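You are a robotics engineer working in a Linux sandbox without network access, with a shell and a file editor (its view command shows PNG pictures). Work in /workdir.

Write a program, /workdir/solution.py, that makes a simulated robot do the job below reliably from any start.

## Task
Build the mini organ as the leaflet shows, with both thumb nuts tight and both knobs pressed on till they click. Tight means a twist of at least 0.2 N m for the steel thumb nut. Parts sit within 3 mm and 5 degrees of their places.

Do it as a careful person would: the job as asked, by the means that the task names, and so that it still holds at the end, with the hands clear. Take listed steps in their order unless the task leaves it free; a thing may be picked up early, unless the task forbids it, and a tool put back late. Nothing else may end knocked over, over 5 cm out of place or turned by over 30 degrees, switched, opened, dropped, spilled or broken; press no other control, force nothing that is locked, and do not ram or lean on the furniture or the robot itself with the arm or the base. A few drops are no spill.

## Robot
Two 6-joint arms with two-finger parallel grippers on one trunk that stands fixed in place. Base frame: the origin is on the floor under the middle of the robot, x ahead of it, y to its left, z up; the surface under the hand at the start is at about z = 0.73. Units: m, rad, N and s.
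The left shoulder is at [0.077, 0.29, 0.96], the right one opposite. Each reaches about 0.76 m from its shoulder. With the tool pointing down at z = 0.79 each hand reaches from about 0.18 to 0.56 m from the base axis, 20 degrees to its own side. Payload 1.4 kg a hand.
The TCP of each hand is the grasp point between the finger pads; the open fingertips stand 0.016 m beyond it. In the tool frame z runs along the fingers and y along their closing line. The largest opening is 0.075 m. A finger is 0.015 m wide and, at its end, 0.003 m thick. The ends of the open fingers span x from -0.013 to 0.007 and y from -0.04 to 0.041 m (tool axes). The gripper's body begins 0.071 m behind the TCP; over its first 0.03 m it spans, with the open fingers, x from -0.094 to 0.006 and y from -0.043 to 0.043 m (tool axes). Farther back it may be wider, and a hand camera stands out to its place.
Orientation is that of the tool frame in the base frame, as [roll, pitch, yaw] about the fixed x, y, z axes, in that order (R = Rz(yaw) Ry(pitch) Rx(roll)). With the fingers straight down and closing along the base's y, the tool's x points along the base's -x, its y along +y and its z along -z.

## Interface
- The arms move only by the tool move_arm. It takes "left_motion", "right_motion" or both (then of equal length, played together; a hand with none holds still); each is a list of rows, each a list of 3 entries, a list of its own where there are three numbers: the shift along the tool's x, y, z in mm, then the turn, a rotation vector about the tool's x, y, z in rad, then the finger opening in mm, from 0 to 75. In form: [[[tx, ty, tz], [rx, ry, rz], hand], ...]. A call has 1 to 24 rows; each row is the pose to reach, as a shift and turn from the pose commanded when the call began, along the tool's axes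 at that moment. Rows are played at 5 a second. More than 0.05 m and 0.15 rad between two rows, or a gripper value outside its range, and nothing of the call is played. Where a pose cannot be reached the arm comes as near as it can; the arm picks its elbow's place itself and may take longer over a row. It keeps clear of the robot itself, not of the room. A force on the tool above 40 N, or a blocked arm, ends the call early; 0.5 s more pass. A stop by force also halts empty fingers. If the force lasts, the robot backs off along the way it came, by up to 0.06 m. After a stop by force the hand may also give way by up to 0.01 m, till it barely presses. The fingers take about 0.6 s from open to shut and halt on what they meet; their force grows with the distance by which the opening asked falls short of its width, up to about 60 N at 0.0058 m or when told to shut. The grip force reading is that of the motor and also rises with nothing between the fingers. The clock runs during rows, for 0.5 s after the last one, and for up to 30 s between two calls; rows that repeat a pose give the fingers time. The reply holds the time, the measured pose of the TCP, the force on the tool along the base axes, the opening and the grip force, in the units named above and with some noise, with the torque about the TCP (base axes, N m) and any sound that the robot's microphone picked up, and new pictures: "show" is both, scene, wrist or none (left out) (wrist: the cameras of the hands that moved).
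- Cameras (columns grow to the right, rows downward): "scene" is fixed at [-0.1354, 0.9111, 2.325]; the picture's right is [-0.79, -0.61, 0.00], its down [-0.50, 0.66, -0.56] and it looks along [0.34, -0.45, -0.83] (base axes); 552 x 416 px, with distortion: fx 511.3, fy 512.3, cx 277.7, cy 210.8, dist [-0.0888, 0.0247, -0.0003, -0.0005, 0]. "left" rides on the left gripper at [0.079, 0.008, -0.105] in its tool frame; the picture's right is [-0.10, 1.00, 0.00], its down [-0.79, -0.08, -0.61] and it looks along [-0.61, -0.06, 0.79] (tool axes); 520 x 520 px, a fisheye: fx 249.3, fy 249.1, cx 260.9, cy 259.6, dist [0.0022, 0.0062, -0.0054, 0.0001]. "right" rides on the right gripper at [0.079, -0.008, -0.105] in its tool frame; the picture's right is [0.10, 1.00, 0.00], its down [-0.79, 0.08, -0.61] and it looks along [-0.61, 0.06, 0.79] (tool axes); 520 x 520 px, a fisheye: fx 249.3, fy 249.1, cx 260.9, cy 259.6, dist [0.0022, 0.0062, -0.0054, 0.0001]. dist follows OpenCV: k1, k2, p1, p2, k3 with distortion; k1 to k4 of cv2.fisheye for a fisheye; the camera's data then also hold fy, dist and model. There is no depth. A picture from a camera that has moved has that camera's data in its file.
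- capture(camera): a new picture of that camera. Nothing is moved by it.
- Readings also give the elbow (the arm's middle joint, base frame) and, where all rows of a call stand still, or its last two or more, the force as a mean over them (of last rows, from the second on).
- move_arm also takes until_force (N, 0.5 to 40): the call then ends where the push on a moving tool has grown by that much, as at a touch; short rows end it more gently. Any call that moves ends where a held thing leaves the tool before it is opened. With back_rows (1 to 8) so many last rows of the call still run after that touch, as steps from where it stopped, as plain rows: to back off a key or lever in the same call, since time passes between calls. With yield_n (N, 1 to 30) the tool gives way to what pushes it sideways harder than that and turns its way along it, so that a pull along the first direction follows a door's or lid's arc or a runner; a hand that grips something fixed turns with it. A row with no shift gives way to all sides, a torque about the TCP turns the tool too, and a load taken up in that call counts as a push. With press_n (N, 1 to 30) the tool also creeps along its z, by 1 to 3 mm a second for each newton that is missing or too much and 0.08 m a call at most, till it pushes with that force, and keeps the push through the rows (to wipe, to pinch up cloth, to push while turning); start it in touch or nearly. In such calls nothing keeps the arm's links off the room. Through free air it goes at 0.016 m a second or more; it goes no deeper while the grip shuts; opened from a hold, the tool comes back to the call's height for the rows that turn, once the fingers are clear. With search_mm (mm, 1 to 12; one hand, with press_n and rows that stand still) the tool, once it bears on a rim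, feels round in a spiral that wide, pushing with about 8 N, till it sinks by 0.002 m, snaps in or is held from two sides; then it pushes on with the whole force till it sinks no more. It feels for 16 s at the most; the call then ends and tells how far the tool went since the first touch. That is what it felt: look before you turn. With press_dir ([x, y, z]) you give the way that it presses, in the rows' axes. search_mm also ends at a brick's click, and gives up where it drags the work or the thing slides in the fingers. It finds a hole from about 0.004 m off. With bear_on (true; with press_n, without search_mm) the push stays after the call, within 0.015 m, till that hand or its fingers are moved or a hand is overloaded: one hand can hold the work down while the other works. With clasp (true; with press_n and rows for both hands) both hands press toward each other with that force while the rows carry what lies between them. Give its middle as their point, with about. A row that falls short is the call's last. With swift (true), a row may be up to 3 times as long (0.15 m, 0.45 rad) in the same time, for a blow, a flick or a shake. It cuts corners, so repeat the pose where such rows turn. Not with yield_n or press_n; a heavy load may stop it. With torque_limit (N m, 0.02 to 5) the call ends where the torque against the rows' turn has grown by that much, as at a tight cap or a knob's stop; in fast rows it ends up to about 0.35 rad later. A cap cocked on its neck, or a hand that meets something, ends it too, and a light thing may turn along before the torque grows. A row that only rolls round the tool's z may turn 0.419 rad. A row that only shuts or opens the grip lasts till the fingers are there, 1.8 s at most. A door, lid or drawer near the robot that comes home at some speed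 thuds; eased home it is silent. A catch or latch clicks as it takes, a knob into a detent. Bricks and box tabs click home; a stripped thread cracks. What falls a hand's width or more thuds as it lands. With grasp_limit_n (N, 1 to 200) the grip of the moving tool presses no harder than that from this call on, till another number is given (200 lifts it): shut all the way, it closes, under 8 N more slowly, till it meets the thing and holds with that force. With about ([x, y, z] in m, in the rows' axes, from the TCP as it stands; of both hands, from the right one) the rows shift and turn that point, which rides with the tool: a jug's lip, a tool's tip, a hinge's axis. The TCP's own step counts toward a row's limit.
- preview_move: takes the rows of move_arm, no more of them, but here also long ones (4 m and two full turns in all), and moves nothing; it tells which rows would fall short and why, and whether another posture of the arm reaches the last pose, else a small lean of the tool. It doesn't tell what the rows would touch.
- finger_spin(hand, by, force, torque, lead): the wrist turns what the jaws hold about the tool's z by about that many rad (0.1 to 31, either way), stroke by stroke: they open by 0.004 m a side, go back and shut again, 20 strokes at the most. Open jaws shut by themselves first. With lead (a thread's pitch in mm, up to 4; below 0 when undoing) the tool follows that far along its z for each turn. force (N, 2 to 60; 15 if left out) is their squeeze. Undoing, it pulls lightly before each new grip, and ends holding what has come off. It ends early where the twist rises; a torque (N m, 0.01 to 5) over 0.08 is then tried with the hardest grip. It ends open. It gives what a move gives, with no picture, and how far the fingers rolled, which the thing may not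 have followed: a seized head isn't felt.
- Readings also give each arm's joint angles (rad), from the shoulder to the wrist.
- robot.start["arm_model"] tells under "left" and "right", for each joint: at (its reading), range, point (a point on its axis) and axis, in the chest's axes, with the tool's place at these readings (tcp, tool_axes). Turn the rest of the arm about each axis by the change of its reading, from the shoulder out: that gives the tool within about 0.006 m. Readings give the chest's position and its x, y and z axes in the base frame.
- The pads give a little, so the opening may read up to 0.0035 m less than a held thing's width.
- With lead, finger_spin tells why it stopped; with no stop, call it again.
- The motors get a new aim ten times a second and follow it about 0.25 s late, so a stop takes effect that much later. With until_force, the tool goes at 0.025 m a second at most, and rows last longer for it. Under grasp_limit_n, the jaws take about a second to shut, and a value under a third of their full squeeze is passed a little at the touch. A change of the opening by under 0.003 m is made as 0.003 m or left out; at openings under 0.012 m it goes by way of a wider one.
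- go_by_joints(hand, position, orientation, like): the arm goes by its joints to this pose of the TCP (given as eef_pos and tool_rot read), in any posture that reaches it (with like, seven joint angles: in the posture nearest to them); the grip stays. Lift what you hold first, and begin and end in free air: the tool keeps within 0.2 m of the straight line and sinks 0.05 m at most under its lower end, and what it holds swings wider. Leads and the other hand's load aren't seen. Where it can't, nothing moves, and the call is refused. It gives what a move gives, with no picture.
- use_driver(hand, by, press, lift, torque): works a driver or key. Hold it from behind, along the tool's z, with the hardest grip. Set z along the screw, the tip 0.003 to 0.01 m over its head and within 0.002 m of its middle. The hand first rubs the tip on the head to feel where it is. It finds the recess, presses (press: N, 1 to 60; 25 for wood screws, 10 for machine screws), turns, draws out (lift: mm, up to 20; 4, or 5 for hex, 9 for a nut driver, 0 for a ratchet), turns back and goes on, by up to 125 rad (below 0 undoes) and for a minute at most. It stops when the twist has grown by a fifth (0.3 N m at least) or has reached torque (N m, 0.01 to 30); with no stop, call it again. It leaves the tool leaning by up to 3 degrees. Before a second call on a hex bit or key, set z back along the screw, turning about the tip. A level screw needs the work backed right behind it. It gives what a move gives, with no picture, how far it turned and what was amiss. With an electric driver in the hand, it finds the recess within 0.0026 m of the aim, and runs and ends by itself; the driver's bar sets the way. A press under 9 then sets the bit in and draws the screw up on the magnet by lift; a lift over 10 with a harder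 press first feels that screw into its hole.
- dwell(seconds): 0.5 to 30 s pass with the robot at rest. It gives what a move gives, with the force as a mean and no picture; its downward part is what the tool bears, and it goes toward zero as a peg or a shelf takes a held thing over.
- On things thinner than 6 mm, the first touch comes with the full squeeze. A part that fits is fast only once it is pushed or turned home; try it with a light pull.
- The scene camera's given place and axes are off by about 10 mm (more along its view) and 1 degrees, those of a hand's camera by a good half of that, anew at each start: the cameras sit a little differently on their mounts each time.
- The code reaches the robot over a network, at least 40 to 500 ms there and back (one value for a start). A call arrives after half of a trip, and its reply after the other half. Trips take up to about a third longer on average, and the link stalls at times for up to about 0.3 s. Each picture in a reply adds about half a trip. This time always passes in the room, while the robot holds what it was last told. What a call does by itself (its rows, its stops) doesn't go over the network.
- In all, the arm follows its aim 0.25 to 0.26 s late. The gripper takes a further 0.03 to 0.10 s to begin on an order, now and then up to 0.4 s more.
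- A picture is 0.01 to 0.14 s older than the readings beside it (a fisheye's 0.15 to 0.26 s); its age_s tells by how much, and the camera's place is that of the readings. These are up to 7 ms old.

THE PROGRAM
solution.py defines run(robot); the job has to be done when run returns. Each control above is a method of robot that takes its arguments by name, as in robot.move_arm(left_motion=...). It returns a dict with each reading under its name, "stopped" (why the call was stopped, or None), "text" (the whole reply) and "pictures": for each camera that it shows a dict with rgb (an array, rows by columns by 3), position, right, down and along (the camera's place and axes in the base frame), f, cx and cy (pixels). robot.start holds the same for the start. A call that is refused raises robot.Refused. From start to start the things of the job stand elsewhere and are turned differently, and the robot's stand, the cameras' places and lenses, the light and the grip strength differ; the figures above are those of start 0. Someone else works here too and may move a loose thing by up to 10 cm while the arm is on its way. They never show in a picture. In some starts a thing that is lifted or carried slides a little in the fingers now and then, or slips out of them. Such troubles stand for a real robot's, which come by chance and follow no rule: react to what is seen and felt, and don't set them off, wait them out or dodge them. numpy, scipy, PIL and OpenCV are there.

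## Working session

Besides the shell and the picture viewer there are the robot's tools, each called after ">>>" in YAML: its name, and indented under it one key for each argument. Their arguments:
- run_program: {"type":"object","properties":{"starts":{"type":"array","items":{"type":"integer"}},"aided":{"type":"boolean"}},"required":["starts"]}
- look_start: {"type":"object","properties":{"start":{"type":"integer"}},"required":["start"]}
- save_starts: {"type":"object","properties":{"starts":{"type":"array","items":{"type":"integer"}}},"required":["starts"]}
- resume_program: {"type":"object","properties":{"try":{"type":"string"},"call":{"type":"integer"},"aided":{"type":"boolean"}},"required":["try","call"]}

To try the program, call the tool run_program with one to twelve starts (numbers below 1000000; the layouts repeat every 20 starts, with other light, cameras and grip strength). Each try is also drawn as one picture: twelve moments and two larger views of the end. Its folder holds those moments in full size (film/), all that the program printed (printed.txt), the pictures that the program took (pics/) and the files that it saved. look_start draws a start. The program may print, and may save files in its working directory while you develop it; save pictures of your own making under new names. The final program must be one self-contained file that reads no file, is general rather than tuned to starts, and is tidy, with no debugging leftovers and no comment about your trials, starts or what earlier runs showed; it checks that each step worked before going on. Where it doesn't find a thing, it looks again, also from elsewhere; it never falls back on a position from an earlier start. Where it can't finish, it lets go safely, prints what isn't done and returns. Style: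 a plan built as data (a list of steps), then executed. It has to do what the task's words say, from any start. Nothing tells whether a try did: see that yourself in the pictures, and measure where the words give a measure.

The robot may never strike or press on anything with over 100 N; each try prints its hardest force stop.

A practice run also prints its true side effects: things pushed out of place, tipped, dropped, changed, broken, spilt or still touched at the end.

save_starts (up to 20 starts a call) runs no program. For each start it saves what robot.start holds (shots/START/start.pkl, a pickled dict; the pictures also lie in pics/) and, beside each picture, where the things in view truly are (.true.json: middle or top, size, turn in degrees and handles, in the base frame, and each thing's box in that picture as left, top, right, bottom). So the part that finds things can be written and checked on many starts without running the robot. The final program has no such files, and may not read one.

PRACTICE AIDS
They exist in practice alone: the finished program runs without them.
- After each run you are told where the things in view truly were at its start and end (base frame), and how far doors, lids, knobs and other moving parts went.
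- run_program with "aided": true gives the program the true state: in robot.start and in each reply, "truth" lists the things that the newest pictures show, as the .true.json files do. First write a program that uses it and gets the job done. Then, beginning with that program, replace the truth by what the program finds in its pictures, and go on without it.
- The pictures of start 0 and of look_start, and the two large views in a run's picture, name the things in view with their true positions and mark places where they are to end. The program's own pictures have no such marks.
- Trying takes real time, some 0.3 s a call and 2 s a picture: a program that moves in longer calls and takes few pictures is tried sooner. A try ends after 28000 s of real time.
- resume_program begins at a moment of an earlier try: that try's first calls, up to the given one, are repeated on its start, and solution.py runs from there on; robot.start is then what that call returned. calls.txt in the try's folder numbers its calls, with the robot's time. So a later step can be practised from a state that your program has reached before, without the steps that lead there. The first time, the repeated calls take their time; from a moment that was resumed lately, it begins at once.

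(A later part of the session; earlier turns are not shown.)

```bash
cd /workdir; cat src/00_head* src/10_geometry* src/20_things*
```

```text
"""Builds the mini organ with two arms, guided by the cameras on the hands.

All lengths are millimetres and all angles radians. The frame of the case, which every fitted part
shares, has x away from the player, y to the left and z up.
"""
import itertools
from collections import Counter, namedtuple
from functools import lru_cache, partial

import cv2
import numpy as np
from scipy.linalg import block_diag
from scipy.spatial import ConvexHull
from scipy.spatial.transform import Rotation

# ---------------------------------------------------------------- poses (4 x 4 matrices, millimetres)

DEG = np.pi / 180
UP = np.array([0., 0., 1.])


def rot(vector):
    return cv2.Rodrigues(np.array(vector, float))[0]


def rotvec(matrix):
    return Rotation.from_matrix(matrix[:3, :3]).as_rotvec()


def pose(place=(0, 0, 0), axes=None):
    out = np.eye(4)
    out[:3, 3] = place
    if axes is not None:
        out[:3, :3] = axes[:3, :3]
    return out


def shift(x=0., y=0., z=0.):
    return pose((x, y, z))


def turn(x=0., y=0., z=0.):
    return pose(axes=rot((x, y, z)))


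def inverse(frame):
    return pose(-frame[:3, :3].T @ frame[:3, 3], frame[:3, :3].T)


def apply(frame, points):
    return np.asarray(points, float) @ frame[:3, :3].T + frame[:3, 3]


def nudged(frame, step):
    """The frame after a shift and turn (six numbers) along its own axes."""
    return frame @ pose(step[:3], rot(step[3:]))


def offset(frame, other):
    """The shift and turn, along the frame's own axes, that lead to the other frame."""
    between = inverse(frame) @ other
    return np.r_[between[:3, 3], rotvec(between)]


def blend(frame, other, share):
    return nudged(frame, offset(frame, other) * share)


def unit(vectors):
    vectors = np.asarray(vectors, float)
    return vectors / (np.linalg.norm(vectors, axis=-1, keepdims=True) + 1e-12)


def length(vector):
    return float(np.linalg.norm(vector))


def wrapped(angle):
    return (angle + np.pi) % (2 * np.pi) - np.pi


def steps_between(start, end, longest):
    return np.linspace(start, end, 2 + int(abs(end - start) / longest))[1:]


def heading(frame):
    return float(np.arctan2(frame[1, 0], frame[0, 0]))


def lean(frame):
    return float(np.arccos(np.clip(frame[2, 2], -1, 1)))


def flat(x, y, z, yaw):
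    return shift(x, y, z) @ turn(z=yaw)


def pointing(yaw, pitch):
    """The tool's axes with its fingers down, leaning forward by the pitch, and its camera looking along the yaw."""
    return turn(z=yaw) @ turn(y=np.pi - pitch)


def carrier(frame):
    """The 6 x 6 matrix that takes a small shift and turn from the frame's axes to the outer ones."""
    axes = frame[:3, :3]
    return np.block([[axes, np.cross(frame[:3, 3], axes.T).T], [np.zeros((3, 3)), axes]])


def spread(shifts, turns):
    """Standard deviations of a pose, given in millimetres and degrees."""
    return np.r_[np.broadcast_to(shifts, 3), np.broadcast_to(turns, 3) * DEG]


# ---------------------------------------------------------------- shapes

class Solid:
    """A convex piece of a thing: its planes, and its edges with the normals on both sides."""

    def __init__(self, corners, paint, traced=True):
        self.corners = np.array(corners, float)
        self.paint, self.traced = paint, traced
        hull = ConvexHull(self.corners)
        self.planes = np.unique(np.round(hull.equations, 5), axis=0)
        self.edges = []
        for i, others in enumerate(hull.neighbors):
            for j in others[others > i]:
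                first, second = hull.equations[i, :3], hull.equations[j, :3]
                if first @ second < 0.9999:
                    ends = sorted(set(hull.simplices[i]) & set(hull.simplices[j]))
                    self.edges.append((*self.corners[ends], first, second))

    def moved(self, frame):
        return Solid(apply(frame, self.corners), self.paint, self.traced)

    def distance(self, points):
        """How far the points lie outside, at least; below zero inside."""
        return (self.planes[:, :3] @ points.T + self.planes[:, 3:]).max(0)

    def entry(self, eye, points, swell):
        """The share of the way from the eye to each point at which the swollen solid is met."""
        at_eye = self.planes[:, :3] @ eye + self.planes[:, 3] - swell
        rate = self.planes[:, :3] @ (points - eye).T + 1e-12
        share = -at_eye[:, None] / rate
        enter = np.where(rate < 0, share, 0).max(0)
        leave = np.where(rate > 0, share, np.inf).min(0)
        return np.where(enter < leave, enter, np.inf)

    def edge_samples(self, spacing):
        """Rows of a point on an edge, the edge's direction and the two normals."""
        start, end, first, second = np.array(self.edges).transpose(1, 0, 2)
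        counts = np.round(np.linalg.norm(end - start, axis=1) / spacing).clip(1).astype(int)
        edge = np.repeat(np.arange(len(counts)), counts)
        share = np.concatenate([(np.arange(count) + 0.5) / count for count in counts])[:, None]
        return np.c_[start[edge] + share * (end - start)[edge], unit(end - start)[edge], first[edge], second[edge]]


def box(xs, ys, zs, paint, traced=True):
    return Solid(list(itertools.product(xs, ys, zs)), paint, traced)


def post(x, y, rings, paint, sides=20, traced=True):
    """An upright round solid, given by rings of (height, radius)."""
    angles = np.arange(sides) * 2 * np.pi / sides
    wider = 1 + (np.pi / sides) ** 2 / 3
    return Solid([(x + wider * r * np.cos(a), y + wider * r * np.sin(a), z)
                  for z, r in rings for a in angles], paint, traced)


def hole(x, y, z, radius):
    """The mouth of a hole in a top face or, at height zero, in the underside."""
    outward = 1 if z else -1
    return post(x, y, [(z - 0.4 * outward, radius), (z + 0.01 * outward, radius)], 'hole', 8)


class Shape:
    """A thing made of convex solids, with sample points along its edges."""

    def __init__(self, solids, spacing=3.):
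        self.solids = solids
        self.corners = np.vstack([solid.corners for solid in solids])
        self.low, self.high = self.corners.min(0), self.corners.max(0)
        self.middle, self.radius = (self.low + self.high) / 2, length(self.high - self.low) / 2
        self.bounds = box(*zip(self.low, self.high), None)
        self.paints = np.array([solid.paint for solid in solids] + ['air'], object)
        samples = [self.creases(solid, solid.edge_samples(spacing)) for solid in solids]
        self.owner = np.repeat(np.arange(len(solids)), [len(rows) for rows in samples])
        self.points, self.along, self.first, self.second = np.split(np.vstack(samples), 4, axis=1)
        self.traced = np.array([solid.traced for solid in solids])[self.owner]
        self.sharp = (self.first * self.second).sum(1) < 0.75

    def creases(self, solid, rows):
        """The rows without those where another solid of the same paint carries a face on beyond the edge."""
        for other in self.solids:
            if other is not solid and other.paint == solid.paint:
                for side in (0.2, -0.2):
                    rows = rows[other.distance(rows[:, :3] + side * unit(rows[:, 6:9] - rows[:, 9:])) > 0]
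        return rows

    def distance(self, points):
        return np.min([solid.distance(points) for solid in self.solids], axis=0)

    def entries(self, eye, points, swell=0.):
        return np.array([solid.entry(eye, points, swell) for solid in self.solids])

    def hides(self, eye, points, swell):
        hidden = self.bounds.entry(eye, points, swell) < 1
        if hidden.any():
            hidden[hidden] = self.entries(eye, points[hidden], swell).min(0) < 1
        return hidden

    def paints_seen(self, eye, points):
        """The paint that each line of sight meets first, or 'air'."""
        entries = self.entries(eye, points)
        return self.paints[np.where(np.isfinite(entries.min(0)), entries.argmin(0), -1)]

    def edges_seen(self, eye):
        """The numbers of the samples that show from the eye."""
        sight = eye - self.points
        one, two = (sight * self.first).sum(1) > 0, (sight * self.second).sum(1) > 0
        index = np.flatnonzero(self.traced & ((one != two) | (one & two & self.sharp)))
        return index[~self.hides(eye, self.points[index], -0.1)]


# ---------------------------------------------------------------- the things of the job

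MAT_TOP, MAT_THICKNESS = 738., 8.
CHEST_FRONT, CHEST_SIDE, CHEST_BOTTOM, CHEST_TOP = 160., 430., 800., 860.
FINGER_TIP = 16.
KEY_PITCH = 23.5
WHITE_PLACES = [82.25 - KEY_PITCH * number for number in range(8)]
BLACK_PLACES = [70.5, 47., 0., -23.5, -47.]
STUD_X, STUD_Y = 61.2, 106.
SHAFT_X, SHAFT_Y = 72., 35.

# How far the tail of each white key is cut back on the left and on the right.
TAIL_CUTS = {'C/F key': (0, 5.7), 'D/G/A key': (5.7, 5.7), 'E/B key': (5.7, 0), 'high C key': (0, 0)}


def case_shape():
    across = (-94.5, 94.5)
    solids = [box((-92, 92), across, (4.5, 12), 'orange'), box((37, 51), across, (12, 20), 'felt'),
              box((-92, -86), across, (12, 24), 'red'), box((86, 92), across, (12, 42.6), None),
              box((-70, 70), (-90, 90), (0, 4.5), None, False)]
    for side in (1, -1):
        cheek = (side * 94.5, side * 117.7)
        solids += [box((31, 92), cheek, (4.5, 42.8), 'brown'), box((-91.8, 31), cheek, (4.5, 34.5), 'brown'),
                   post(STUD_X, side * STUD_Y, [(42.8, 2.8), (62, 2.8)], None, 8),
                   post(SHAFT_X, side * 66, [(12, 5), (15, 5)], None, 8)]
        solids += [box((x - 1.5, x + 1.5), (side * 70.4, side * 94.5), (12, 15), None) for x in (-38.3, -19.7)]
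    return Shape(solids, 4.)


def pin_rows():
    return [box((x - 1.7, x + 1.7), ys, (12, top), None) for x, ys, top in ((44, (-84, 84), 41), (-10, (-49, 72), 30), (-66, (-84, 84), 30))]


def white_key_shape(left, right):
    return Shape([box((-70, -25.2), (-11.15, 11.15), (0, 16), 'white'),
                  box((-25.2, 70), (right - 11.15, 11.15 - left), (0, 16), 'white'), hole(58.1, 0, 16, 2.05)])


def black_key_shape():
    cap = [(x, y, z) for x, z in ((-46.5, 16), (20.5, 16), (-41.1, 26.8), (20.5, 26.8)) for y in (5.1, -5.1)]
    return Shape([box((-46.5, 46.5), (-5.1, 5.1), (0, 16), 'black'), Solid(cap, 'black'), hole(34.7, 0, 16, 2)], 2.)


def board_shape():
    solids = [box((-11, 11), (-75, 75), (0, 1.3), 'green'), box((-6.8, 6.8), (-11.9, 11.9), (1.3, 14), 'black')]
    for y in (SHAFT_Y, -SHAFT_Y):
        solids += [box((-8, 8), (y - 8, y + 8), (1.3, 23), None), post(0, y, [(23, 2.9), (49.5, 2.9)], None, 8)]
    return Shape(solids)


def cover_shape():
    holes = [hole(x, side * y, 12, radius) for x, y, radius in ((0, STUD_Y, 3.3), (11, SHAFT_Y, 4.1)) for side in (1, -1)]
    return Shape([box((-29.2, 29.3), (-117.8, 117.8), (0, 12), 'red')] + holes, 4.)


def nut_shape():
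    """Only its top is traced, since its flanks mirror whatever lies around."""
    return Shape([post(0, 0, [(0, 6), (3, 6)], None, 8, False), post(0, 0, [(3, 12), (13.95, 12)], None, 16, False),
                  post(0, 0, [(13.95, 12.1), (14, 12.1)], 'grey', 32), hole(0, 0, 14, 3.05)])


def finger_solids(gap, tip):
    """Both fingers in the tool's frame, from levels of z, the range of x and the range of y beyond the gap."""
    levels = ((tip, 6.5, -5.6, -0.1, 2.65), (-12.5, 6, -28.4, 0.7, 7.4), (-53, 6.1, -66.4, 3.45, 23.8), (-62.3, 6.1, -66.4, 3.45, 23.8))
    return [Solid([(x, sign * (gap / 2 + y), level[0]) for level in pair for x in level[1:3] for y in level[3:]], 'finger')
            for sign in (1, -1) for pair in zip(levels, levels[1:])]


@lru_cache(maxsize=None)
def finger_shape(gap, side):
    """What a hand's camera sees of that hand: the fingers and the rack that drives one of them."""
    return Shape(finger_solids(gap, 13) + [box((-30, 6.1), (side * (gap / 2 - 33.5), side * (gap / 2 + 24)), (-74, -63), None, False),
                                           box((-70, -22), (-46, 46), (-103, -63), None, False)], 2.)


@lru_cache(maxsize=None)
def gripper_shape(gap):
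    """All of a hand that could run into something."""
    heels = Solid([(x, side * (gap / 2 + y), z) for x, y, z in ((-44, 10, -28), (-44, 24, -63), (-95, 24, -63)) for side in (1, -1)], None)
    body, camera = box((-95, 7), (-50, 50), (-150, -63), None), box((58, 100), (-28, 28), (-128, -88), None)
    return Shape(finger_solids(gap, FINGER_TIP) + [heels, body, camera], 4.)


SHAPES = {
    'case': case_shape(),
    'board': board_shape(),
    'strip': Shape([box((-6.9, 6.9), (-92.5, 92.5), (0, 6), 'blue')]),
    **{kind: white_key_shape(*cuts) for kind, cuts in TAIL_CUTS.items()},
    'black key': black_key_shape(),
    'cover': cover_shape(),
    'nut': nut_shape(),
    'knob': Shape([post(0, 0, [(0, 10.75), (15.8, 10.75)], 'white', 32), post(0, 0, [(15.4, 7.7), (15.81, 7.7)], 'grey')]),
}
WHITE_KEYS = tuple(TAIL_CUTS)
KEYS = (*WHITE_KEYS, 'black key')
ROUND = ('nut', 'knob')


def toppled_frame(part, down):
    """The pose of a part that lies on the side that faces one way, in a level frame under it."""
    corners, weight = SHAPES[part].corners, np.array([0, 0, 8.])
    planes = ConvexHull(corners).equations
    side = planes[np.argmin(planes[:, :3] @ down / (planes[:, :3] @ weight + planes[:, 3])), :3] if part in KEYS else down
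    axes = turn(*unit(np.cross(UP, side)) * np.arccos(-side[2]))
    axes = turn(z=-heading(axes)) @ axes
    return shift(*-apply(axes, weight)[:2], -apply(axes, corners)[:, 2].min()) @ axes


def crest(radius, heights, paint):
    """The part of a lying steel cylinder that faces up, and so does not mirror the ground."""
    return Solid([(radius * np.sin(angle), radius * np.cos(angle), z) for angle in np.linspace(-1.1, 1.1, 7) for z in heights], paint)


def toppled_solids(part):
    """A part as it shows on its side: the underside is in sight, and the faces of round parts lie in shade."""
    if part == 'nut':
        return [post(0, 0, [(0, 5.6), (3, 5.6)], None, 8, False), post(0, 0, [(2.8, 11.7), (14.2, 11.7)], None, 16, False),
                hole(0, 0, 0, 3), hole(0, 0, 14.2, 3), crest(12.2, (3, 14), 'ribbed'), crest(6.1, (0.2, 3), 'grey')]
    if part == 'knob':
        return [post(0, 0, [(0.05, 10.75), (15.75, 10.75)], 'white', 32), post(0, 0, [(0, 10.6), (15.8, 10.6)], None, 16, False), hole(0, 0, 0, 3)]
    return SHAPES[part].solids + [hole(x, 0, 0, 2) for x in ((58.1, -51.9) if part in WHITE_KEYS else (34.7, -19.3))]


def upturned_solids(part):
    """A round part as it shows when it stands upside down."""
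    if part == 'knob':
        return [post(0, 0, [(0, 10.75), (15.8, 10.75)], 'white', 32), hole(0, 0, 15.8, 3.05)]
    return [post(0, 0, [(0, 12), (10.95, 12)], None, 16, False), post(0, 0, [(10.95, 12.1), (11, 12.1)], 'grey', 32),
            post(0, 0, [(11, 6), (14, 6)], 'grey', 16, False), hole(0, 0, 14, 3.05)]


# A part that lies on its side or upside down is a kind of thing of its own, which one turn makes another kind.
Toppled = namedtuple('Toppled', 'part frame turned')
TOPPLED = {f'{part} on its {name}': Toppled(part, toppled_frame(part, np.array([0, way, 0])), part)
           for parts, name, way in ((KEYS, 'left side', 1), (KEYS, 'right side', -1), (ROUND, 'side', -1)) for part in parts}
SHAPES.update({kind: Shape([solid.moved(frame) for solid in toppled_solids(part)], 1.5 if part in ROUND else 3.)
               for kind, (part, frame, _) in TOPPLED.items()})
UPTURNED = {part: f'{part} upside down' for part in ROUND}
STANDING_ROUND = (*ROUND, *UPTURNED.values())
TOPPLED.update({kind: Toppled(part, shift(z=SHAPES[part].high[2]) @ turn(np.pi), f'{part} on its side') for part, kind in UPTURNED.items()})
SHAPES.update({kind: Shape(upturned_solids(part)) for part, kind in UPTURNED.items()})
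PART_OF = {kind: TOPPLED[kind].part if kind in TOPPLED else kind for kind in SHAPES}
OBSTACLES = {**SHAPES, 'case': Shape(SHAPES['case'].solids + pin_rows(), 4.)}

PARTS = Counter({'board': 1, 'strip': 1, 'C/F key': 2, 'D/G/A key': 3, 'E/B key': 2, 'high C key': 1, 'black key': 5,
                 'cover': 1, 'nut': 2, 'knob': 2})

# How things are first noticed: the kinds that look alike, a paint, the heights at which it shows, the x and y
# ranges that it fills, how far outside of these the ground should show, and how much of it.
Patch = namedtuple('Patch', 'kinds paint heights xs ys margin ground')
PATCHES = [
    Patch(('case',), 'orange', (12,), (-84, 35), (-92, 92), 35, 0),
    Patch(('cover',), 'red', (2, 12), (-28, 28), (-116, 116), 8, 0.4),
    Patch(WHITE_KEYS, 'pale', (5, 16), (-68, 68), (-4, 4), 13, 0.55),
    Patch(('strip',), 'blue', (6,), (-5, 5), (-90, 90), 9, 0.5),
    Patch(('board',), 'green', (1,), (-9, 9), (-73, 73), 7, 0.4),
    Patch(('black key',), 'black', (22,), (-44, 44), (-3, 3), 10, 0.5),
    Patch(('black key',), 'black', (8,), (-44, 44), (-9, 9), 10, 0.5),
    Patch(ROUND, 'pale', (12,), (-6, 6), (-6, 6), 12, 0.65),
]


def look_alikes(part):
    return next(patch.kinds for patch in PATCHES if part in patch.kinds)
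```

```bash
cd /workdir; cat src/30_view* 
```

```text
# ---------------------------------------------------------------- pictures

# Each paint: the two ends of its range of tints (log of red and of blue over green, less the mat's), the
# width of that range, and its lowest and highest brightness (log, less that of the mat nearby).
PAINTS = {
    'mat': ((0, 0), (0.02, 0.01), 0.035, -0.4, 0.5),
    'table': ((0.27, -0.1), (0.38, -0.18), 0.035, -1., 1.),
    'seam': ((0.1, -0.03), (0.22, -0.08), 0.035, -1., 0.4),
    'brown': ((0.45, -0.04), (0.54, -0.17), 0.035, -1.5, 0.5),
    'orange': ((0.6, -0.27), (0.65, -0.48), 0.045, -1.5, 0.7),
    'felt': ((0.6, 0.1), (0.75, 0.1), 0.06, -1.5, 0.5),
    'red': ((0.9, 0.08), (1.35, 0.03), 0.08, -1.5, 0.3),
    'green': ((-0.22, -0.15), (-0.6, -0.35), 0.05, -1., 0.5),
    'blue': ((0.1, 0.27), (0.14, 0.24), 0.035, -0.4, 1.),
    'white': ((0.19, 0.02), (0.26, 0.08), 0.035, 0., 1.5),
    'steel': ((0.2, 0.15), (0.23, 0.18), 0.035, 0., 1.5),
    'black': ((0.1, 0.07), (0.26, 0.18), 0.04, -2., -0.1),
}
PICTURE_RIM = 272
GRIPPER_PIXELS = np.s_[385:400, 200:320]
CHEST_CORNERS = [(x, y * (CHEST_SIDE + 25), CHEST_TOP) for x, y in ((-100, 1), (CHEST_FRONT + 8, 1), (CHEST_FRONT + 8, -1), (-100, -1))]
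CHEST_RIM = np.vstack([np.linspace(CHEST_CORNERS[n - 1], CHEST_CORNERS[n], 120) for n in range(4)])


class Balance:
    """A camera's colour cast, as the tint of the mat in the picture that has shown most of it.

    The gripper is grey and shows in every picture, which gives a first guess.
    """

    MAT_OVER_GREY = np.float32([-0.215, -0.125])

    def __init__(self):
        self.tint, self.share = None, 0.01

    def correct(self, red, blue):
        tint = guess = np.median(np.dstack([red, blue])[GRIPPER_PIXELS], axis=(0, 1)) + self.MAT_OVER_GREY
        tints = np.c_[red[::4, ::4].ravel(), blue[::4, ::4].ravel()]
        for width in (0.1, 0.07, 0.05):
            near = np.linalg.norm(tints - tint, axis=1) < width
            tint = np.median(tints[near], axis=0) if near.any() else tint
        if near.mean() > self.share and length(tint - guess) < 0.08:
            self.tint, self.share = tint, near.mean()
        tint = guess if self.tint is None else self.tint
        return red - tint[0], blue - tint[1]


class View:
    """One picture of a hand's fisheye camera, with its edges and the chance of each paint at each pixel."""

    def __init__(self, picture, balance, camera):
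        self.lens, self.balance = picture, balance
        rgb = picture['rgb'].astype(np.float32)
        self.grey = rgb.mean(2)
        self.open = self.open_pixels(camera)
        smooth = cv2.GaussianBlur(2.5 * rgb - 1.5 * self.grey[..., None], (0, 0), 0.6)
        self.slopes = [cv2.Sobel(smooth, -1, *order, scale=1 / 8) for order in ((1, 0), (0, 1))]
        self.grain = float(np.median(np.linalg.norm(self.slopes[0][40:300:3, 100:420:3], axis=2)))
        self.chances = self.paint_chances(cv2.GaussianBlur(rgb, (0, 0), 1.) + 8)

    def open_pixels(self, camera):
        """A mask of the pixels that lie inside the picture's rim and do not show the robot's chest."""
        mask = np.zeros_like(self.grey)
        cv2.circle(mask, (round(self.lens['cx']), round(self.lens['cy'])), PICTURE_RIM, 1, -1)
        cv2.rectangle(mask, (0, 0, *mask.shape[::-1]), 0, 8)
        if camera[2, 3] > CHEST_TOP + 10:
            cv2.fillPoly(mask, [self.project(apply(inverse(camera), CHEST_RIM)).astype(np.int32)], 0)
        return mask

    def paint_chances(self, rgb):
        red, green, blue = cv2.split(np.log(rgb))
        red, blue = self.balance.correct(red - green, blue - green)
        mat = (red ** 2 + blue ** 2 < 0.07 ** 2) & (rgb[..., 1] > 30)
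        usual = np.median(green[mat][::7]) if mat.mean() > 0.015 else np.float32(4.3)
        sums = cv2.resize(np.dstack([mat * (green - usual), mat]), None, fx=1 / 8, fy=1 / 8, interpolation=cv2.INTER_AREA)
        sums = cv2.GaussianBlur(sums, (0, 0), 2.5)
        bright = green - usual - cv2.resize(sums[..., 0] / (sums[..., 1] + 0.02), green.shape[::-1])
        noise = (0.6 * self.grain / rgb[..., 1]) ** 2
        chances = {}
        for paint, ((red0, blue0), (red1, blue1), width, darkest, brightest) in PAINTS.items():
            u, v, du, dv = red - red0, blue - blue0, red1 - red0, blue1 - blue0
            share = ((u * du + v * dv) / (du * du + dv * dv)).clip(0, 1)
            away = ((u - share * du) ** 2 + (v - share * dv) ** 2) / (width ** 2 + noise)
            away += ((bright - bright.clip(darkest, brightest)) / 0.2) ** 2
            chances[paint] = np.square(np.square(1 / (1 + away / 8)))
        total = sum(chances.values()) + 0.02
        chances = {paint: chance / total for paint, chance in chances.items()}
        chances['grey'] = chances['black'] + chances['steel'] + chances['white']
        chances['finger'] = chances['grey'] * (green < usual + 0.15)
        chances['black'] += chances['steel'] * (bright < 0.25) + chances['mat'] * (-2 * bright - 0.3).clip(0, 0.6)
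        chances['felt'] += chances['red']
        chances['ribbed'] = chances['grey'] * (0.2 + 7 * self.ripple()).clip(0, 1)
        chances['pale'] = chances['white'] * (bright > 0.3) + chances['steel'] * (bright > -0.1)
        chances['white'] += chances['steel'] * (bright > 0.45)
        chances['ground'] = chances['mat'] + chances['seam'] + chances['table'] + chances['brown']
        chances['brown'] += (chances['orange'] + chances['table']) / 2
        return chances

    def ripple(self):
        """How deep the fine stripes are at each pixel, where they fill an area."""
        grey, square = np.log(cv2.GaussianBlur(self.grey, (0, 0), 0.6) + 8), np.ones((5, 5), np.uint8)
        depth = cv2.morphologyEx(grey, cv2.MORPH_CLOSE, square) - cv2.morphologyEx(grey, cv2.MORPH_OPEN, square)
        return cv2.medianBlur(depth, 5)

    def project(self, points):
        """The pixels of points that are given in the camera's frame."""
        off_axis = np.hypot(points[..., 0], points[..., 1]) + 1e-9
        angle = np.arctan2(off_axis, points[..., 2]).clip(0, 1.6)
        scale = angle * np.polyval([*self.lens['dist'][::-1], 1], angle * angle) / off_axis
        return np.stack([self.lens['cx'] + self.lens['f'] * scale * points[..., 0],
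                         self.lens['cy'] + self.lens['fy'] * scale * points[..., 1]], -1)

    def holds(self, pixels):
        pixels = pixels.astype(int).clip(0, np.array(self.open.shape[::-1]) - 1)
        return self.open[pixels[..., 1], pixels[..., 0]] > 0

    @staticmethod
    def read(image, pixels, method=cv2.INTER_LINEAR):
        """The image's values at a table of pixels."""
        return cv2.remap(image, pixels.astype(np.float32), None, method)

    def edges_near(self, pixels, normals, reach):
        """For each search line, where edges cross it and how clear they are (0 to 1), at every half pixel."""
        steps = np.arange(-reach - 0.5, reach + 0.6, 0.5)
        lines = pixels[:, None] + normals[:, None] * steps[:, None]
        along_u, along_v = (self.read(slope, lines, cv2.INTER_CUBIC) for slope in self.slopes)
        u, v = normals.T[:, :, None, None].astype(np.float32)
        across = np.linalg.norm(along_u * u + along_v * v, axis=2)
        askew = np.linalg.norm(along_u * v - along_v * u, axis=2)[:, 1:-1]
        before, here, after = across[:, :-2], across[:, 1:-1], across[:, 2:]
        strength = (here - askew - self.grain).clip(0) * ((here > before) & (here >= after))
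        clear = strength / (strength + 1 + self.grain) * np.sqrt(here / (here.max(1, keepdims=True) + 1e-6))
        places = steps[1:-1] + (0.25 * (before - after) / np.minimum(before - 2 * here + after, -1e-6)).clip(-0.5, 0.5)
        return places, clear


class Match:
    """A shape laid over a picture and moved till it fits. Poses are given in the camera's frame.

    `doubt` is the covariance of the expected pose, and `covers` lists the shapes and poses that may hide it.
    """

    MOST_SAMPLES = 400

    def __init__(self, view, shape, expected, doubt, covers):
        self.view, self.shape, self.expected, self.doubt = view, shape, expected, doubt
        sight = unit(apply(expected, shape.middle))
        self.covers = [(other, inverse(frame)) for other, frame in covers
                       if length(np.cross(apply(frame, other.middle), sight)) < shape.radius + other.radius]
        self.pose, self.firmness = expected, np.linalg.inv(doubt)
        self.random = np.random.default_rng(0)
        self.edges = self.paint = self.clear = self.holes = 0.
        self.information = np.zeros((6, 6))
        self.pick_samples()

    @property
    def eye(self):
        return inverse(self.pose)[:3, 3]

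    @property
    def step(self):
        return offset(self.expected, self.pose)

    @property
    def surprise(self):
        return float(np.sqrt(self.step @ self.firmness @ self.step))

    @property
    def score(self):
        return self.edges + 0.5 * self.paint + 0.5 * self.clear + 0.15 * self.holes

    @property
    def detail(self):
        """How good a view this is: near, steep and unhindered."""
        return self.shown ** 2 * np.sqrt(abs(unit(self.eye)[2])) / max(length(self.eye), 170)

    @property
    def ends(self):
        """How well the worse end of a long shape was found."""
        across, place = abs(self.shape.along[self.index, 0]) < 0.5, self.shape.points[self.index, 0] / self.shape.high[0]
        return min(self.hits[end].sum() / (end.sum() + 1) for end in (across & (place > 0.8), across & (place < -0.8)))

    def in_sight(self, points):
        points = apply(self.pose, points)
        seen = self.view.holds(self.view.project(points))
        for shape, back in self.covers:
            seen[seen] = ~shape.hides(back[:3, 3], apply(back, points[seen]), 0.5)
        return seen

    def pick_samples(self):
        index = self.shape.edges_seen(self.eye)
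        seen = self.in_sight(self.shape.points[index])
        self.shown, self.index = seen.mean(), index[seen]
        if len(self.index) > self.MOST_SAMPLES:
            self.index = self.index[np.linspace(0, len(self.index) - 1, self.MOST_SAMPLES).astype(int)]
        self.visible = len(self.index) >= 16 and self.shown > 0.12

    def motion(self, points):
        """The pixels of the points, and how these move with each of the six numbers of the pose."""
        seen = apply(self.pose, points)
        pixels = self.view.project(seen)
        shifts = (self.view.project(seen[:, None] + 0.01 * self.pose[:3, :3].T) - pixels[:, None]).transpose(0, 2, 1) / 0.01
        return pixels, np.concatenate([shifts, np.cross(points[:, None], shifts)], axis=2)

    def search_lines(self):
        pixels, motion = self.motion(self.shape.points[self.index])
        along = unit(np.einsum('nij,nj->ni', motion[..., :3], self.shape.along[self.index]))
        normals = along[:, ::-1] * (-1, 1)
        return pixels, normals, np.einsum('ni,nij->nj', normals, motion)

    def probes(self, nearest, farthest):
        """Points so many pixels to both sides of the edges: (points, paint, whether it should show there)."""
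        points = self.shape.points[self.index]
        sight = points - self.eye
        aside = unit(np.cross(sight, self.shape.along[self.index])) * np.linalg.norm(sight, axis=1)[:, None]
        aside *= self.random.uniform(nearest, farthest, (len(points), 1)) / self.view.lens['f']
        points = np.vstack([points + aside, points - aside])
        met = self.shape.paints_seen(self.eye, points)
        paints = np.where(met == 'air', np.tile(self.shape.paints[self.shape.owner[self.index]], 2), met)
        keep = np.array([paint in self.view.chances for paint in paints]) & self.in_sight(points)
        return points[keep], paints[keep], met[keep] != 'air'

    def agreement(self, pixels, paints, inside):
        """How well each probe agrees with the picture, for a table of pixels with a column for each."""
        chance = np.zeros(pixels.shape[:2], np.float32)
        for paint in set(paints):
            chance[:, paints == paint] = self.view.read(self.view.chances[paint], pixels[:, paints == paint])
        return np.where(inside, chance, 1 - chance)

    def fit_paint(self, blur, share):
        """A random search for the pose at which the paints agree best."""
        points, paints, inside = self.probes(1, min(2 + blur, 8))
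        if len(points) < 12:
            return
        few = self.random.permutation(len(points))[:150]
        pixels, motion = self.motion(points[few])
        start = self.step
        mean, doubt = np.zeros(6), self.doubt * 1.5 * share
        for _ in range(4 + int(np.log2(blur))):
            steps = self.random.multivariate_normal(mean, doubt, 250, method='cholesky')
            moved = pixels + (steps @ motion.reshape(-1, 6).T).reshape(len(steps), -1, 2)
            score = self.agreement(moved, paints[few], inside[few]).mean(1)
            score -= 0.002 * ((start + steps) @ self.firmness * (start + steps)).sum(1)
            best = steps[np.argsort(score)[-20:]]
            mean, doubt = best[-8:].mean(0), 0.85 * np.cov(best.T) + 0.15 * doubt
        self.pose = nudged(self.pose, mean)
        self.pick_samples()

    def fit_edges(self, reach):
        """Moves the shape onto the edges that lie within so many pixels."""
        pixels, normals, motion = self.search_lines()
        places, clear = self.view.edges_near(pixels, normals, reach)
        rows, start, step = np.arange(len(pixels)), self.step, np.zeros(6)
        for width in reach * np.array([0.6, 0.45, 0.35, 0.3]):
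            weights = clear / (1 + ((places - (motion @ step)[:, None]) / width) ** 2) ** 2
            best = weights.argmax(1)
            weighted = motion.T * weights[rows, best] * min(1, 40 / len(rows)) / (width / 2) ** 2
            self.information = weighted @ motion
            step = np.linalg.solve(self.information + self.firmness, weighted @ places[rows, best] - self.firmness @ start)
        self.hits = ((clear / 0.5).clip(0, 1) * np.exp(-(places - (motion @ step)[:, None]) ** 2 / 1.3)).max(1)
        self.edges = float(self.hits.mean())
        self.pose = nudged(self.pose, step)

    def hole_darkness(self):
        """How plainly the holes are darker than their rims: a half if none is in sight, one for a single dark hole."""
        total = 0.5
        for solid in self.shape.solids:
            middle = solid.corners.mean(0)
            sight = unit(self.eye - middle)
            if (solid.paint == 'hole' and abs(sight[np.ptp(solid.corners, axis=0).argmin()]) > 0.2
                    and self.in_sight([middle])[0] and not self.shape.hides(self.eye, (middle + 3 * sight)[None], 0)[0]):
                points = np.vstack([middle, middle + 1.8 * (solid.corners - middle)])
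                greys = self.view.read(self.view.grey, self.view.project(apply(self.pose, points))[None])[0]
                total += np.clip(4 - 4 * greys[0] / (np.median(greys[1:]) + 1), 0, 1) - 0.5
        return np.clip(total, 0, 1.5)

    def chance_at(self, paint, points):
        return self.view.read(self.view.chances[paint], self.view.project(apply(self.pose, points))[None])[0]

    def ground(self):
        """How much of what shows around the shape is mat or table."""
        points, _, inside = self.probes(4, 10)
        return (self.chance_at('ground', points) * ~inside).sum() / max(1, (~inside).sum())

    def slide(self):
        """The shift along its length at which a shape covers its paint best, which its long edges cannot tell."""
        body, reach = self.shape.solids[0], 70
        axis, half = np.eye(3)[self.shape.high.argmax()], round(self.shape.radius) + 15 + reach
        points = body.corners.mean(0) * (1 - axis) + np.outer(range(-half, half + 1), axis)
        expected, seen = self.shape.paints_seen(self.eye, points) == body.paint, self.in_sight(points)
        chance = self.chance_at(body.paint, points)
        level = np.percentile(np.r_[0.5, chance[expected & seen]], 75)
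        gains = np.correlate((chance / (level + 0.01) - 0.5).clip(-0.5, 0.5) * seen, expected[reach:-reach], 'valid')
        gains -= gains[reach] + 0.15 * abs(np.arange(-reach, reach + 1))
        return axis * (gains.argmax() - reach) * (gains.max() > 2)

    def fit(self):
        if self.visible:
            motion = self.search_lines()[2]
            blur = float(np.sqrt(np.percentile((motion @ self.doubt * motion).sum(1), 90)))
            for share, least in ((1, 1.5), (0.6, 12), (0.4, 16)):
                if blur > least and self.visible:
                    self.fit_paint(blur * share, share)
        if self.visible:
            for reach in (5, 3, 2, 2):
                self.fit_edges(reach)
            points, paints, inside = self.probes(1.5, 4)
            if inside.any():
                agreed = self.agreement(self.view.project(apply(self.pose, points))[None], paints, inside)[0]
                self.paint, self.clear = agreed[inside].mean(), agreed[~inside].sum() / max(1, (~inside).sum())
            self.holes = self.hole_darkness()
        return self
```

```bash
cd /workdir; cat src/50_scene* 
```

```text
# ---------------------------------------------------------------- the scene

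class Mat:
    """The outline of the mat, gathered from all pictures."""

    CELL, BORDER = 4., 37.

    def __init__(self):
        self.cells = np.dstack(np.meshgrid(np.arange(0, 900, self.CELL), np.arange(-800, 800, self.CELL), MAT_TOP))
        self.votes = np.zeros(self.cells.shape[:2])
        self.frame, self.half = shift(z=MAT_TOP), np.full(2, 1000.)

    def add(self, view, camera):
        points = apply(inverse(camera), self.cells)
        pixels = view.project(points)
        vote = view.read(view.chances['mat'], pixels) - view.read(view.chances['table'] + 0.2 * view.chances['pale'], pixels)
        steepness = (camera[2, 3] - MAT_TOP) / np.linalg.norm(points, axis=2)
        self.votes += (vote - 0.1) * view.holds(pixels) * (steepness - 0.45).clip(0) / (points ** 2).sum(2)
        solid = cv2.morphologyEx((self.votes > 0).astype(np.uint8), cv2.MORPH_OPEN, np.ones((3, 3), np.uint8))
        count, labels, stats, _ = cv2.connectedComponentsWithStats(solid)
        large = 1 + np.flatnonzero(stats[1:, cv2.CC_STAT_AREA] > 400)
        if len(large):
            middle, size, angle = cv2.minAreaRect(self.cells[np.isin(labels, large), :2].astype(np.float32))
            self.frame, self.half = flat(*middle, MAT_TOP, angle * DEG), np.array(size) / 2

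    def inside(self, points):
        """How far the points lie inside the outline."""
        return (self.half - abs(apply(inverse(self.frame), points)[..., :2])).min(-1)

    def nearest(self, place, margin=0):
        """The point of the mat, without a margin of it, that is nearest to a place."""
        local = apply(inverse(self.frame), (*place[:2], MAT_TOP))[:2]
        return apply(self.frame, (*local.clip(margin - self.half, self.half - margin), 0))

    def floor(self, points):
        return MAT_TOP - MAT_THICKNESS * (self.inside(points) < -2)

    def outward(self, point):
        """The direction from the point to the nearest edge."""
        local = apply(inverse(self.frame), point)[:2]
        axis = np.argmin(self.half - abs(local))
        return self.frame[:3, axis] * np.sign(local[axis])

    def supports(self, shape, frame):
        """Whether a thing can lie so: against the mat's edge, or level on the table, which goes on behind the mat."""
        middle = apply(frame, shape.middle)
        if abs(frame[2, :3]).max() < np.cos(4 * DEG):
            return self.inside(apply(frame, shape.corners)).max() > -6
        return self.inside(middle) > -self.BORDER or self.outward(middle)[0] > 0.7

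    def tour(self):
        """Places to look at, first along the edges at the sides, then along the others, then between them."""
        places = apply(self.frame, list(itertools.product(*(np.linspace(-h, h, 1 + round(h / 85)) for h in self.half - 25), [0])))
        return sorted(places, key=lambda place: (-round(abs(place[1] - self.frame[1, 3]) / (1.7 * self.half.max())),
                                                 self.inside(place) > 50, place[1] < 0))


class Scene:
    """The things that have been found, kept up to date from the pictures."""

    FLAT = spread((4, 4, 0.3), (0.3, 0.3, 4))

    def __init__(self, belief):
        self.belief, self.mat, self.things = belief, Mat(), []
        self.last_loss, self.surveyed = None, False

    @property
    def case(self):
        return next((thing for thing in self.things if thing.kind == 'case'), None)

    def loose(self, part=None):
        return [thing for thing in self.things if not thing.parent and thing.kind != 'case' and part in (None, thing.part)]

    def surplus(self, part):
        return sum(thing.part == part for thing in self.things) - PARTS[part]

    def missing(self):
        """The patches of the parts of which fewer have been found than the job has."""
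        return [patch for patch in PATCHES[1:] if sum(map(self.surplus, patch.kinds)) < 0]

    def forget(self, thing):
        self.last_loss = thing.pose[:3, 3] if thing.sure else self.last_loss
        self.things.remove(thing)
        self.belief.dismiss(thing)

    def restings(self, kind, frame):
        """The ways in which a thing may lie near a level frame: (pose, its deviations)."""
        shape, place = SHAPES[kind], frame[:3, 3]
        along = np.eye(3)[0 if PART_OF[kind] in KEYS else 1]
        inside = 99 if kind == 'case' else self.mat.inside(place)
        edge = np.cross(UP, self.mat.outward(place))
        turns = 1 if kind in ('case', 'strip', 'board', *STANDING_ROUND) else 10 if PART_OF[kind] in ROUND else 2
        tips = np.array([] if inside > 8 else [0] * int(inside > -Mat.BORDER - 8) if kind in TOPPLED else [0, 5, 25, 45])
        level = self.FLAT * ((2.5, 2.5, 1, 1, 1, 1) if kind == 'case' else (1, 1, 1, 1, 1, 3) if turns > 2 else 1)

        def lowered(axes, floor):
            middle = axes @ shape.middle
            return pose((place[0] - middle[0], place[1] - middle[1], floor - (shape.corners @ axes[2]).min()), axes)

        for yaw in np.arange(turns) * 2 * np.pi / turns:
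            axes = frame[:3, :3] @ rot(yaw * UP)
            if inside > -6:
                yield lowered(axes, MAT_TOP), level
            for angle in tips * DEG:
                tipped = lowered(rot(edge * angle) @ axes, MAT_TOP - MAT_THICKNESS)
                points = apply(tipped, np.vstack([shape.points, shape.corners]))
                overlap = self.mat.inside(points[points[:, 2] < MAT_TOP]).max()
                if angle == 0 and overlap < 6 and self.mat.supports(shape, shift(*-10 * self.mat.outward(place)) @ tipped):
                    yield tipped, level
                elif angle > 0 and abs(overlap) < 4 + 3 / angle and kind in ROUND:
                    yield tipped, spread(3, (10, 10, 1))
                elif angle > 0 and abs(overlap) < 4 + 3 / angle and abs(tipped[2, :3] @ along) < 0.2:
                    yield tipped, spread(3, 3 + 6 * along)


Sighting = namedtuple('Sighting', 'score kind resting deviations match')


class Look:
    """All that is learnt from one picture."""

    NOISE = np.diag(spread(0.2, 0.1) ** 2)
    # How far a held thing may creep in the fingers from one picture to the next.
    CREEP = {**dict.fromkeys(PARTS, spread((0.35, 0.35, 0.5), 0.5)), **dict.fromkeys(ROUND, spread((0.15, 0.15, 0.6), 0.3)),
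             'black key': spread((0.05, 0.05, 0.3), 0.05)}

    def __init__(self, scene, hand, picture):
        self.scene, self.belief, self.hand = scene, scene.belief, hand
        self.view = View(picture, hand.balance, hand.camera)
        self.fingers = finger_shape(round(hand.gap), hand.side)
        self.matches, self.found = {}, set()

    def covers(self, but):
        back = inverse(self.hand.camera)
        return [(self.fingers, inverse(self.hand.mount))] + [
            (thing.shape, back @ thing.pose) for thing in self.scene.things if thing is not but]

    def noise(self, thing):
        """The covariance of a match's own error. Small round things, and dark ones in the dark fingers, are hard to place."""
        if thing.part not in ROUND and (thing.kind, thing.parent) != ('black key', self.hand):
            return self.NOISE
        along, across, tilt = (8, 0, 4) if thing.part in ROUND else (8, 0.7, 2)
        top = shift(z=12)
        sight = np.r_[along * unit((inverse(thing.pose @ top) @ self.hand.camera)[:3, 3]), 0, 0, 0]
        return self.NOISE + carrier(top) @ (np.outer(sight, sight) + np.diag(spread(across, tilt) ** 2)) @ carrier(top).T

    def match(self, shape, frame, sway, noise, covers):
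        link = carrier(inverse(frame)) @ (sway - self.hand.camera_sway())
        doubt = link @ self.belief.doubt @ link.T + noise
        if shape is SHAPES['case']:
            doubt = 2 * doubt + np.diag(doubt.diagonal())
        return Match(self.view, shape, inverse(self.hand.camera) @ frame, doubt, covers).fit(), link

    def follow_fingers(self):
        match, link = self.match(self.fingers, self.hand.pose, self.hand.sway(), np.diag(spread(0.5, 0.5) ** 2), [])
        if match.edges > 0.45 and match.paint > 0.75 and match.clear > 0.6:
            self.belief.learn(link, match, np.diag(spread(0.7, 0.7) ** 2))
            self.hand.finger_views += 1

    @staticmethod
    def believable(kind, match, expected=False):
        """Whether a match is good enough. For a thing that is expected there, good edges make up for doubtful paint."""
        least = {'black key': (0.35, 0.55), 'board': (0.42, 0.35), 'case': (0.45, 0.45),
                 'nut': (0.55, 0.35), 'nut upside down': (0.55, 0.35), 'nut on its side': (0.45, 0.4)}
        edges, paint = least.get(kind, (0.5, 0.5))
        paint -= expected * np.clip(match.edges - 0.5, 0, paint / 2)
        return match.visible and match.edges > edges and match.paint > paint and match.surprise < 5

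    def follow(self, thing, slips=(spread((5, 5, 0.3), (0.3, 0.3, 4)),), bearer=None):
        """Looks for a thing where it is expected, then as if it or its bearer had slipped. None if it is out of sight."""
        covers, noise = self.covers(thing), self.noise(thing)
        least = 0.15 if self.scene.case in (thing, thing.parent) else 0.3
        for slip in (np.zeros(6), *slips):
            match, link = self.match(thing.shape, thing.pose, thing.sway(), noise + np.diag(slip ** 2), covers)
            if not slip.any() and (not match.visible or match.shown < least):
                return None
            self.matches.setdefault(thing, match)
            if self.believable(thing.kind, match, not slip.any()) and (match.shown > 1.5 * least or not slip.any()):
                self.belief.loosen(bearer or thing, 3 * slip)
                self.belief.learn(link, match, noise)
                self.matches[thing] = match
                self.found.add(thing)
                thing.seen_from.append(self.hand.camera[:3, 3])
                return True
        return False

    def follow_all(self, target):
        """Follows the case or its cover, the target and what is held or lies near, and forgets what is plainly gone."""
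        eye, case = self.hand.camera[:3, 3], self.scene.case
        if case:
            covers = [thing for thing in self.scene.things if thing.parent is case and thing.kind == 'cover' and thing is not target]
            self.follow(covers[0] if covers else case, bearer=case)
        for thing in self.scene.things:
            if thing.parent is self.hand and thing.kind in PARTS:
                self.belief.loosen(thing, self.CREEP[thing.kind])
                self.follow(thing, (spread((1.5, 1.5, 3), 3), spread(5, 8)))
        for thing in sorted(self.scene.loose(), key=lambda thing: length(thing.pose[:3, 3] - eye)):
            sight = eye - thing.pose[:3, 3]
            if thing in self.scene.things and (thing is target or length(sight) < 420 and unit(sight)[2] > 0.5):
                found = self.follow(thing)
                if found:
                    self.check_ends(thing)
                    self.reconsider(thing)
                elif found is False and self.is_gone(thing):
                    self.scene.forget(thing)
        if target and target.parent is case:
            self.follow(target, (spread(3, 3),))

    def is_gone(self, thing):
        """Whether a thing that has not been found should have been, and no stranger of its paint is in front of it."""
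        match = self.matches[thing]
        return match.shown > 0.8 and match.detail > 0.6 * thing.best_view and match.clear > 0.3

    def sighting(self, kind, resting, deviations, covers):
        """How well a thing that lies so explains the picture, or None if it is not convincing."""
        match = self.match(SHAPES[kind], resting, 0, np.diag(deviations ** 2), covers)[0]
        if not self.believable(kind, match) or match.clear < 0.6:
            return None
        if kind in ('nut', *UPTURNED.values()) and match.holes < 0.3:
            return None
        mat, least = self.scene.mat, {'black key': 1.28, 'nut on its side': 1.36}.get(kind, 1.45)
        score = match.score - 0.07 * lean(resting) - 0.04 * (kind in UPTURNED.values())
        if kind != 'case' and mat.inside(resting[:3, 3]) <= 0:
            outward, least = mat.outward(resting[:3, 3]), 1.45
            if (PART_OF[kind] in KEYS and match.ends < 0.35 or not mat.supports(SHAPES[kind], self.hand.camera @ match.pose)
                    or match.ground() < (0.75 if kind in TOPPLED and outward[0] > 0.7 else 0.3)):
                return None
            score += 0.12 * outward @ (resting @ TOPPLED[kind].frame)[:3, 2] if kind in TOPPLED else 0
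        return Sighting(score, kind, resting, deviations, match) if score > least else None

    def identify(self, parts, frames, but=None):
        """The best of all parts and ways to lie at the frames, if any. Toppled ones are tried where there is cause."""
        covers, found = self.covers(but), []
        settled = Counter(thing.part for thing in self.scene.things if thing.sure and self.scene.mat.inside(thing.pose[:3, 3]) > 0)
        lacking = any(settled[part] < PARTS[part] for part in parts)
        standing = [*parts, *(UPTURNED[part] for part in parts if part in ROUND and self.scene.surveyed)]
        for kinds in (standing, [kind for kind in TOPPLED if TOPPLED[kind].turned in parts]):
            found += filter(None, (self.sighting(kind, resting, deviations, covers)
                                   for kind in kinds for frame in frames for resting, deviations in self.scene.restings(kind, frame)
                                   if unit(self.hand.camera[:3, 3] - resting[:3, 3]) @ resting[:3, 2] > 0.4))
            if any(sighting.score > 1.7 for sighting in found) or not (self.scene.surveyed and (but or found or lacking)):
                break
        return max(found, key=lambda sighting: sighting.score, default=None)

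    def unexplained(self):
        """A mask of the pixels that show neither the robot nor a thing already found."""
        mask = self.view.open.copy()
        for shape, frame in self.covers(None):
            points = apply(frame, shape.points)
            pixels = self.view.project(points).round().astype(np.int32)
            for number in np.unique(shape.owner[points[:, 2] > 0]):
                outline = cv2.convexHull(pixels[(shape.owner == number) & (points[:, 2] > 0)])
                cv2.fillConvexPoly(mask, outline, 0)
        return cv2.erode(mask, np.ones((3, 3), np.uint8))

    def patches(self, patch):
        """Level frames at which a patch of a paint lies, the likeliest first."""
        free = self.unexplained()
        _, paint, heights, xs, ys, margin, ground = patch
        cell, size = 2., 400
        corner = self.hand.camera[:2, 3] + 80 * self.hand.camera[:2, 2] - cell * size / 2
        cells = np.dstack(np.meshgrid(*(corner[:, None] + cell * np.arange(size)), MAT_TOP)).astype(np.float32)
        tables = [cv2.resize(self.view.project(apply(inverse(self.hand.camera), cells[2::5, 2::5] + height * UP)), (size, size))
                  for height in heights]
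        seen = np.min([self.view.read(free, pixels) for pixels in tables], axis=0)
        seen *= unit(self.hand.camera[:3, 3] - cells)[..., 2] > 0.55
        painted = np.min([self.view.read(self.view.chances[paint], pixels) for pixels in tables], axis=0) * seen
        half = np.array([np.ptp(xs), np.ptp(ys)]) / 2
        stride = int(np.clip(half.min() / 8, 1, 4))
        spots = np.argwhere(cv2.blur(painted, (int(half.min()) * 2 - 3,) * 2)[::stride, ::stride] > 0.25) * stride
        spots = spots[self.scene.mat.inside(cells[tuple(spots.T)]) > -110].reshape(-1, 2)
        if not len(spots):
            return
        filled = np.array(list(itertools.product(*(np.linspace(-h, h, int(np.clip(h / 5, 3, 14))) for h in half))))
        rim = np.array([p for p in itertools.product(*(np.linspace(-h, h, int(np.clip(h / 8, 3, 10))) for h in half + margin))
                        if (abs(np.array(p)) > half + margin - 0.1).sum() == 1])
        yaws = np.arange(0, np.pi, max(5 * DEG, 8 / half.max()))
        ends = abs(rim[:, half.argmax()]) > half.max()

        def mean_at(image, points, yaw):
            steps = np.round(points @ rot(yaw * UP)[:2, :2].T / cell).astype(int) @ (1, size)
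            return image.take(steps[:, None] + spots @ (size, 1), mode='clip').mean(0)

        guessed = painted + 0.3 * (1 - seen)
        scores = np.array([mean_at(guessed, filled, yaw) - 0.8 * mean_at(painted, rim[~ends], yaw)
                           - 0.2 * mean_at(painted, rim[ends], yaw) for yaw in yaws])
        yaws, scores, places = yaws[scores.argmax(0)], scores.max(0), cells[tuple(spots.T)]
        for _ in range(25):
            best = scores.argmax()
            if scores[best] < (0.3 if paint == 'green' else 0.45):
                return
            frame = flat(*places[best], yaws[best])
            around = self.view.project(apply(inverse(self.hand.camera) @ frame, np.c_[rim, np.full(len(rim), heights[-1])]))[None]
            open_to_view = self.view.read(free, around)
            needed = ground * open_to_view.sum() * (0.5 if -Mat.BORDER < self.scene.mat.inside(places[best]) < 0 else 1)
            if (self.view.read(self.view.chances['ground'], around) * open_to_view).sum() >= needed:
                yield frame
            scores[(abs(apply(inverse(frame), places)[:, :2]) < half + margin + 3).all(1)] = 0

    def gaps_in_border(self):
        """The middles and lengths of the stretches where something unknown hides the table next to the mat."""
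        mat, free = self.scene.mat, self.unexplained()
        for side in range(4):
            edge = mat.frame @ turn(z=side * np.pi / 2) @ shift(y=mat.half[1 - side % 2])
            along = np.arange(-mat.half[side % 2] - 8, mat.half[side % 2] + 9, 2.)
            points = apply(edge, np.outer(along, (1, 0, 0)) + (0, 5, -2))
            pixels = self.view.project(apply(inverse(self.hand.camera), points))[None]
            seen = (self.view.read(free, pixels)[0] > 0.5) & (unit(self.hand.camera[:3, 3] - points)[:, 2] > 0.6)
            hidden = seen & (self.view.read(self.view.chances['grey'], pixels)[0] > 0.4)
            for first, last in np.flatnonzero(np.diff(np.r_[0, hidden, 0])).reshape(-1, 2):
                yield edge @ shift(along[first:last].mean()), 2. * (last - first)

    def discover(self, patches):
        """Adds the things that the picture shows and that are not yet known."""
        for patch in patches:
            for frame in self.patches(patch):
                self.consider(patch.kinds, [frame])
        for frame, extent in list(self.gaps_in_border()):
            for patch in patches:
                if patch.paint in ('pale', 'black') and abs(extent - np.ptp(patch.xs) - 12) < 0.3 * np.ptp(patch.xs) + 11:
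                    self.consider(patch.kinds, [frame @ shift(y=out) for out in (3, 12, 21)])

    def discover_case(self):
        for frame in itertools.islice(self.patches(PATCHES[0]), 1):
            frames = [frame @ turn(z=yaw * DEG) @ shift(-np.mean(PATCHES[0].xs)) for yaw in range(0, 360, 15)]
            self.consider(('case',), frames)

    def consider(self, kinds, frames):
        sighting = self.identify(kinds, frames)
        if sighting and sighting.match.shown > (0.5 if kinds == ('case',) else 0.7) and self.has_room(sighting):
            self.adopt(sighting)

    def has_room(self, sighting):
        points = apply(self.hand.camera @ sighting.match.pose, SHAPES[sighting.kind].points)
        return all((thing.shape.bounds.distance(apply(inverse(thing.pose), points)) < 0.5).mean() < 0.2 for thing in self.scene.things)

    def adopt(self, sighting, seen_from=()):
        free = np.where(sighting.deviations > spread(1, 1), spread(100, 30), sighting.deviations)
        thing = Thing(self.belief, sighting.kind, sighting.resting, free)
        self.belief.learn(carrier(inverse(thing.pose)) @ (thing.sway() - self.hand.camera_sway()), sighting.match, self.NOISE)
        for other in self.scene.loose():
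            if thing.shape.bounds.distance(apply(inverse(thing.pose) @ other.pose, [other.shape.middle])) < 0:
                self.scene.forget(other)
        self.scene.things.append(thing)
        self.matches[thing] = sighting.match
        thing.best_view, thing.seen_from = self.telling(thing.kind, sighting.match), [*seen_from, self.hand.camera[:3, 3]]

    def check_ends(self, thing):
        """Moves a long thing along its length, if it fits clearly better there."""
        slide = np.zeros(3) if thing.part in ROUND else self.matches[thing].slide()
        sighting = slide.any() and self.sighting(thing.kind, thing.pose @ shift(*slide), Scene.FLAT / 2, self.covers(thing))
        if sighting and sighting.match.score > self.matches[thing].score + 0.12:
            thing.correct(np.r_[slide, 0, 0, 0])
            self.belief.loosen(thing, Scene.FLAT)
            self.follow(thing)

    @staticmethod
    def telling(kind, match):
        """How well a view shows which way round a thing lies. Of a round one on its side, only the faces tell that."""
        lying = PART_OF[kind] in ROUND and kind not in STANDING_ROUND
        return match.detail * (np.clip(4 * abs(unit(match.eye)[1]) - 0.6, 0, 1.2) if lying else 1)

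    def reconsider(self, thing):
        """Decides anew what a thing is and which way round it lies, in the best view so far or if its hole is amiss."""
        match = self.matches[thing]
        telling = self.telling(thing.kind, match)
        amiss = thing.kind == 'black key' and match.holes < 0.35 and telling > 0.65 * thing.best_view
        if (telling > 1.15 * thing.best_view or amiss) and match.shown > 0.85:
            thing.best_view = max(telling, thing.best_view)
            level = flat(*apply(thing.pose, thing.shape.middle)[:2], MAT_TOP, heading(thing.pose))
            sighting = self.identify(look_alikes(thing.part), [level], thing)
            other = sighting and (sighting.kind != thing.kind or length(offset(thing.pose, sighting.resting)[3:]) > 1)
            if other and sighting.score > match.score:
                self.scene.forget(thing)
                self.found.discard(thing)
                self.adopt(sighting, thing.seen_from)
```

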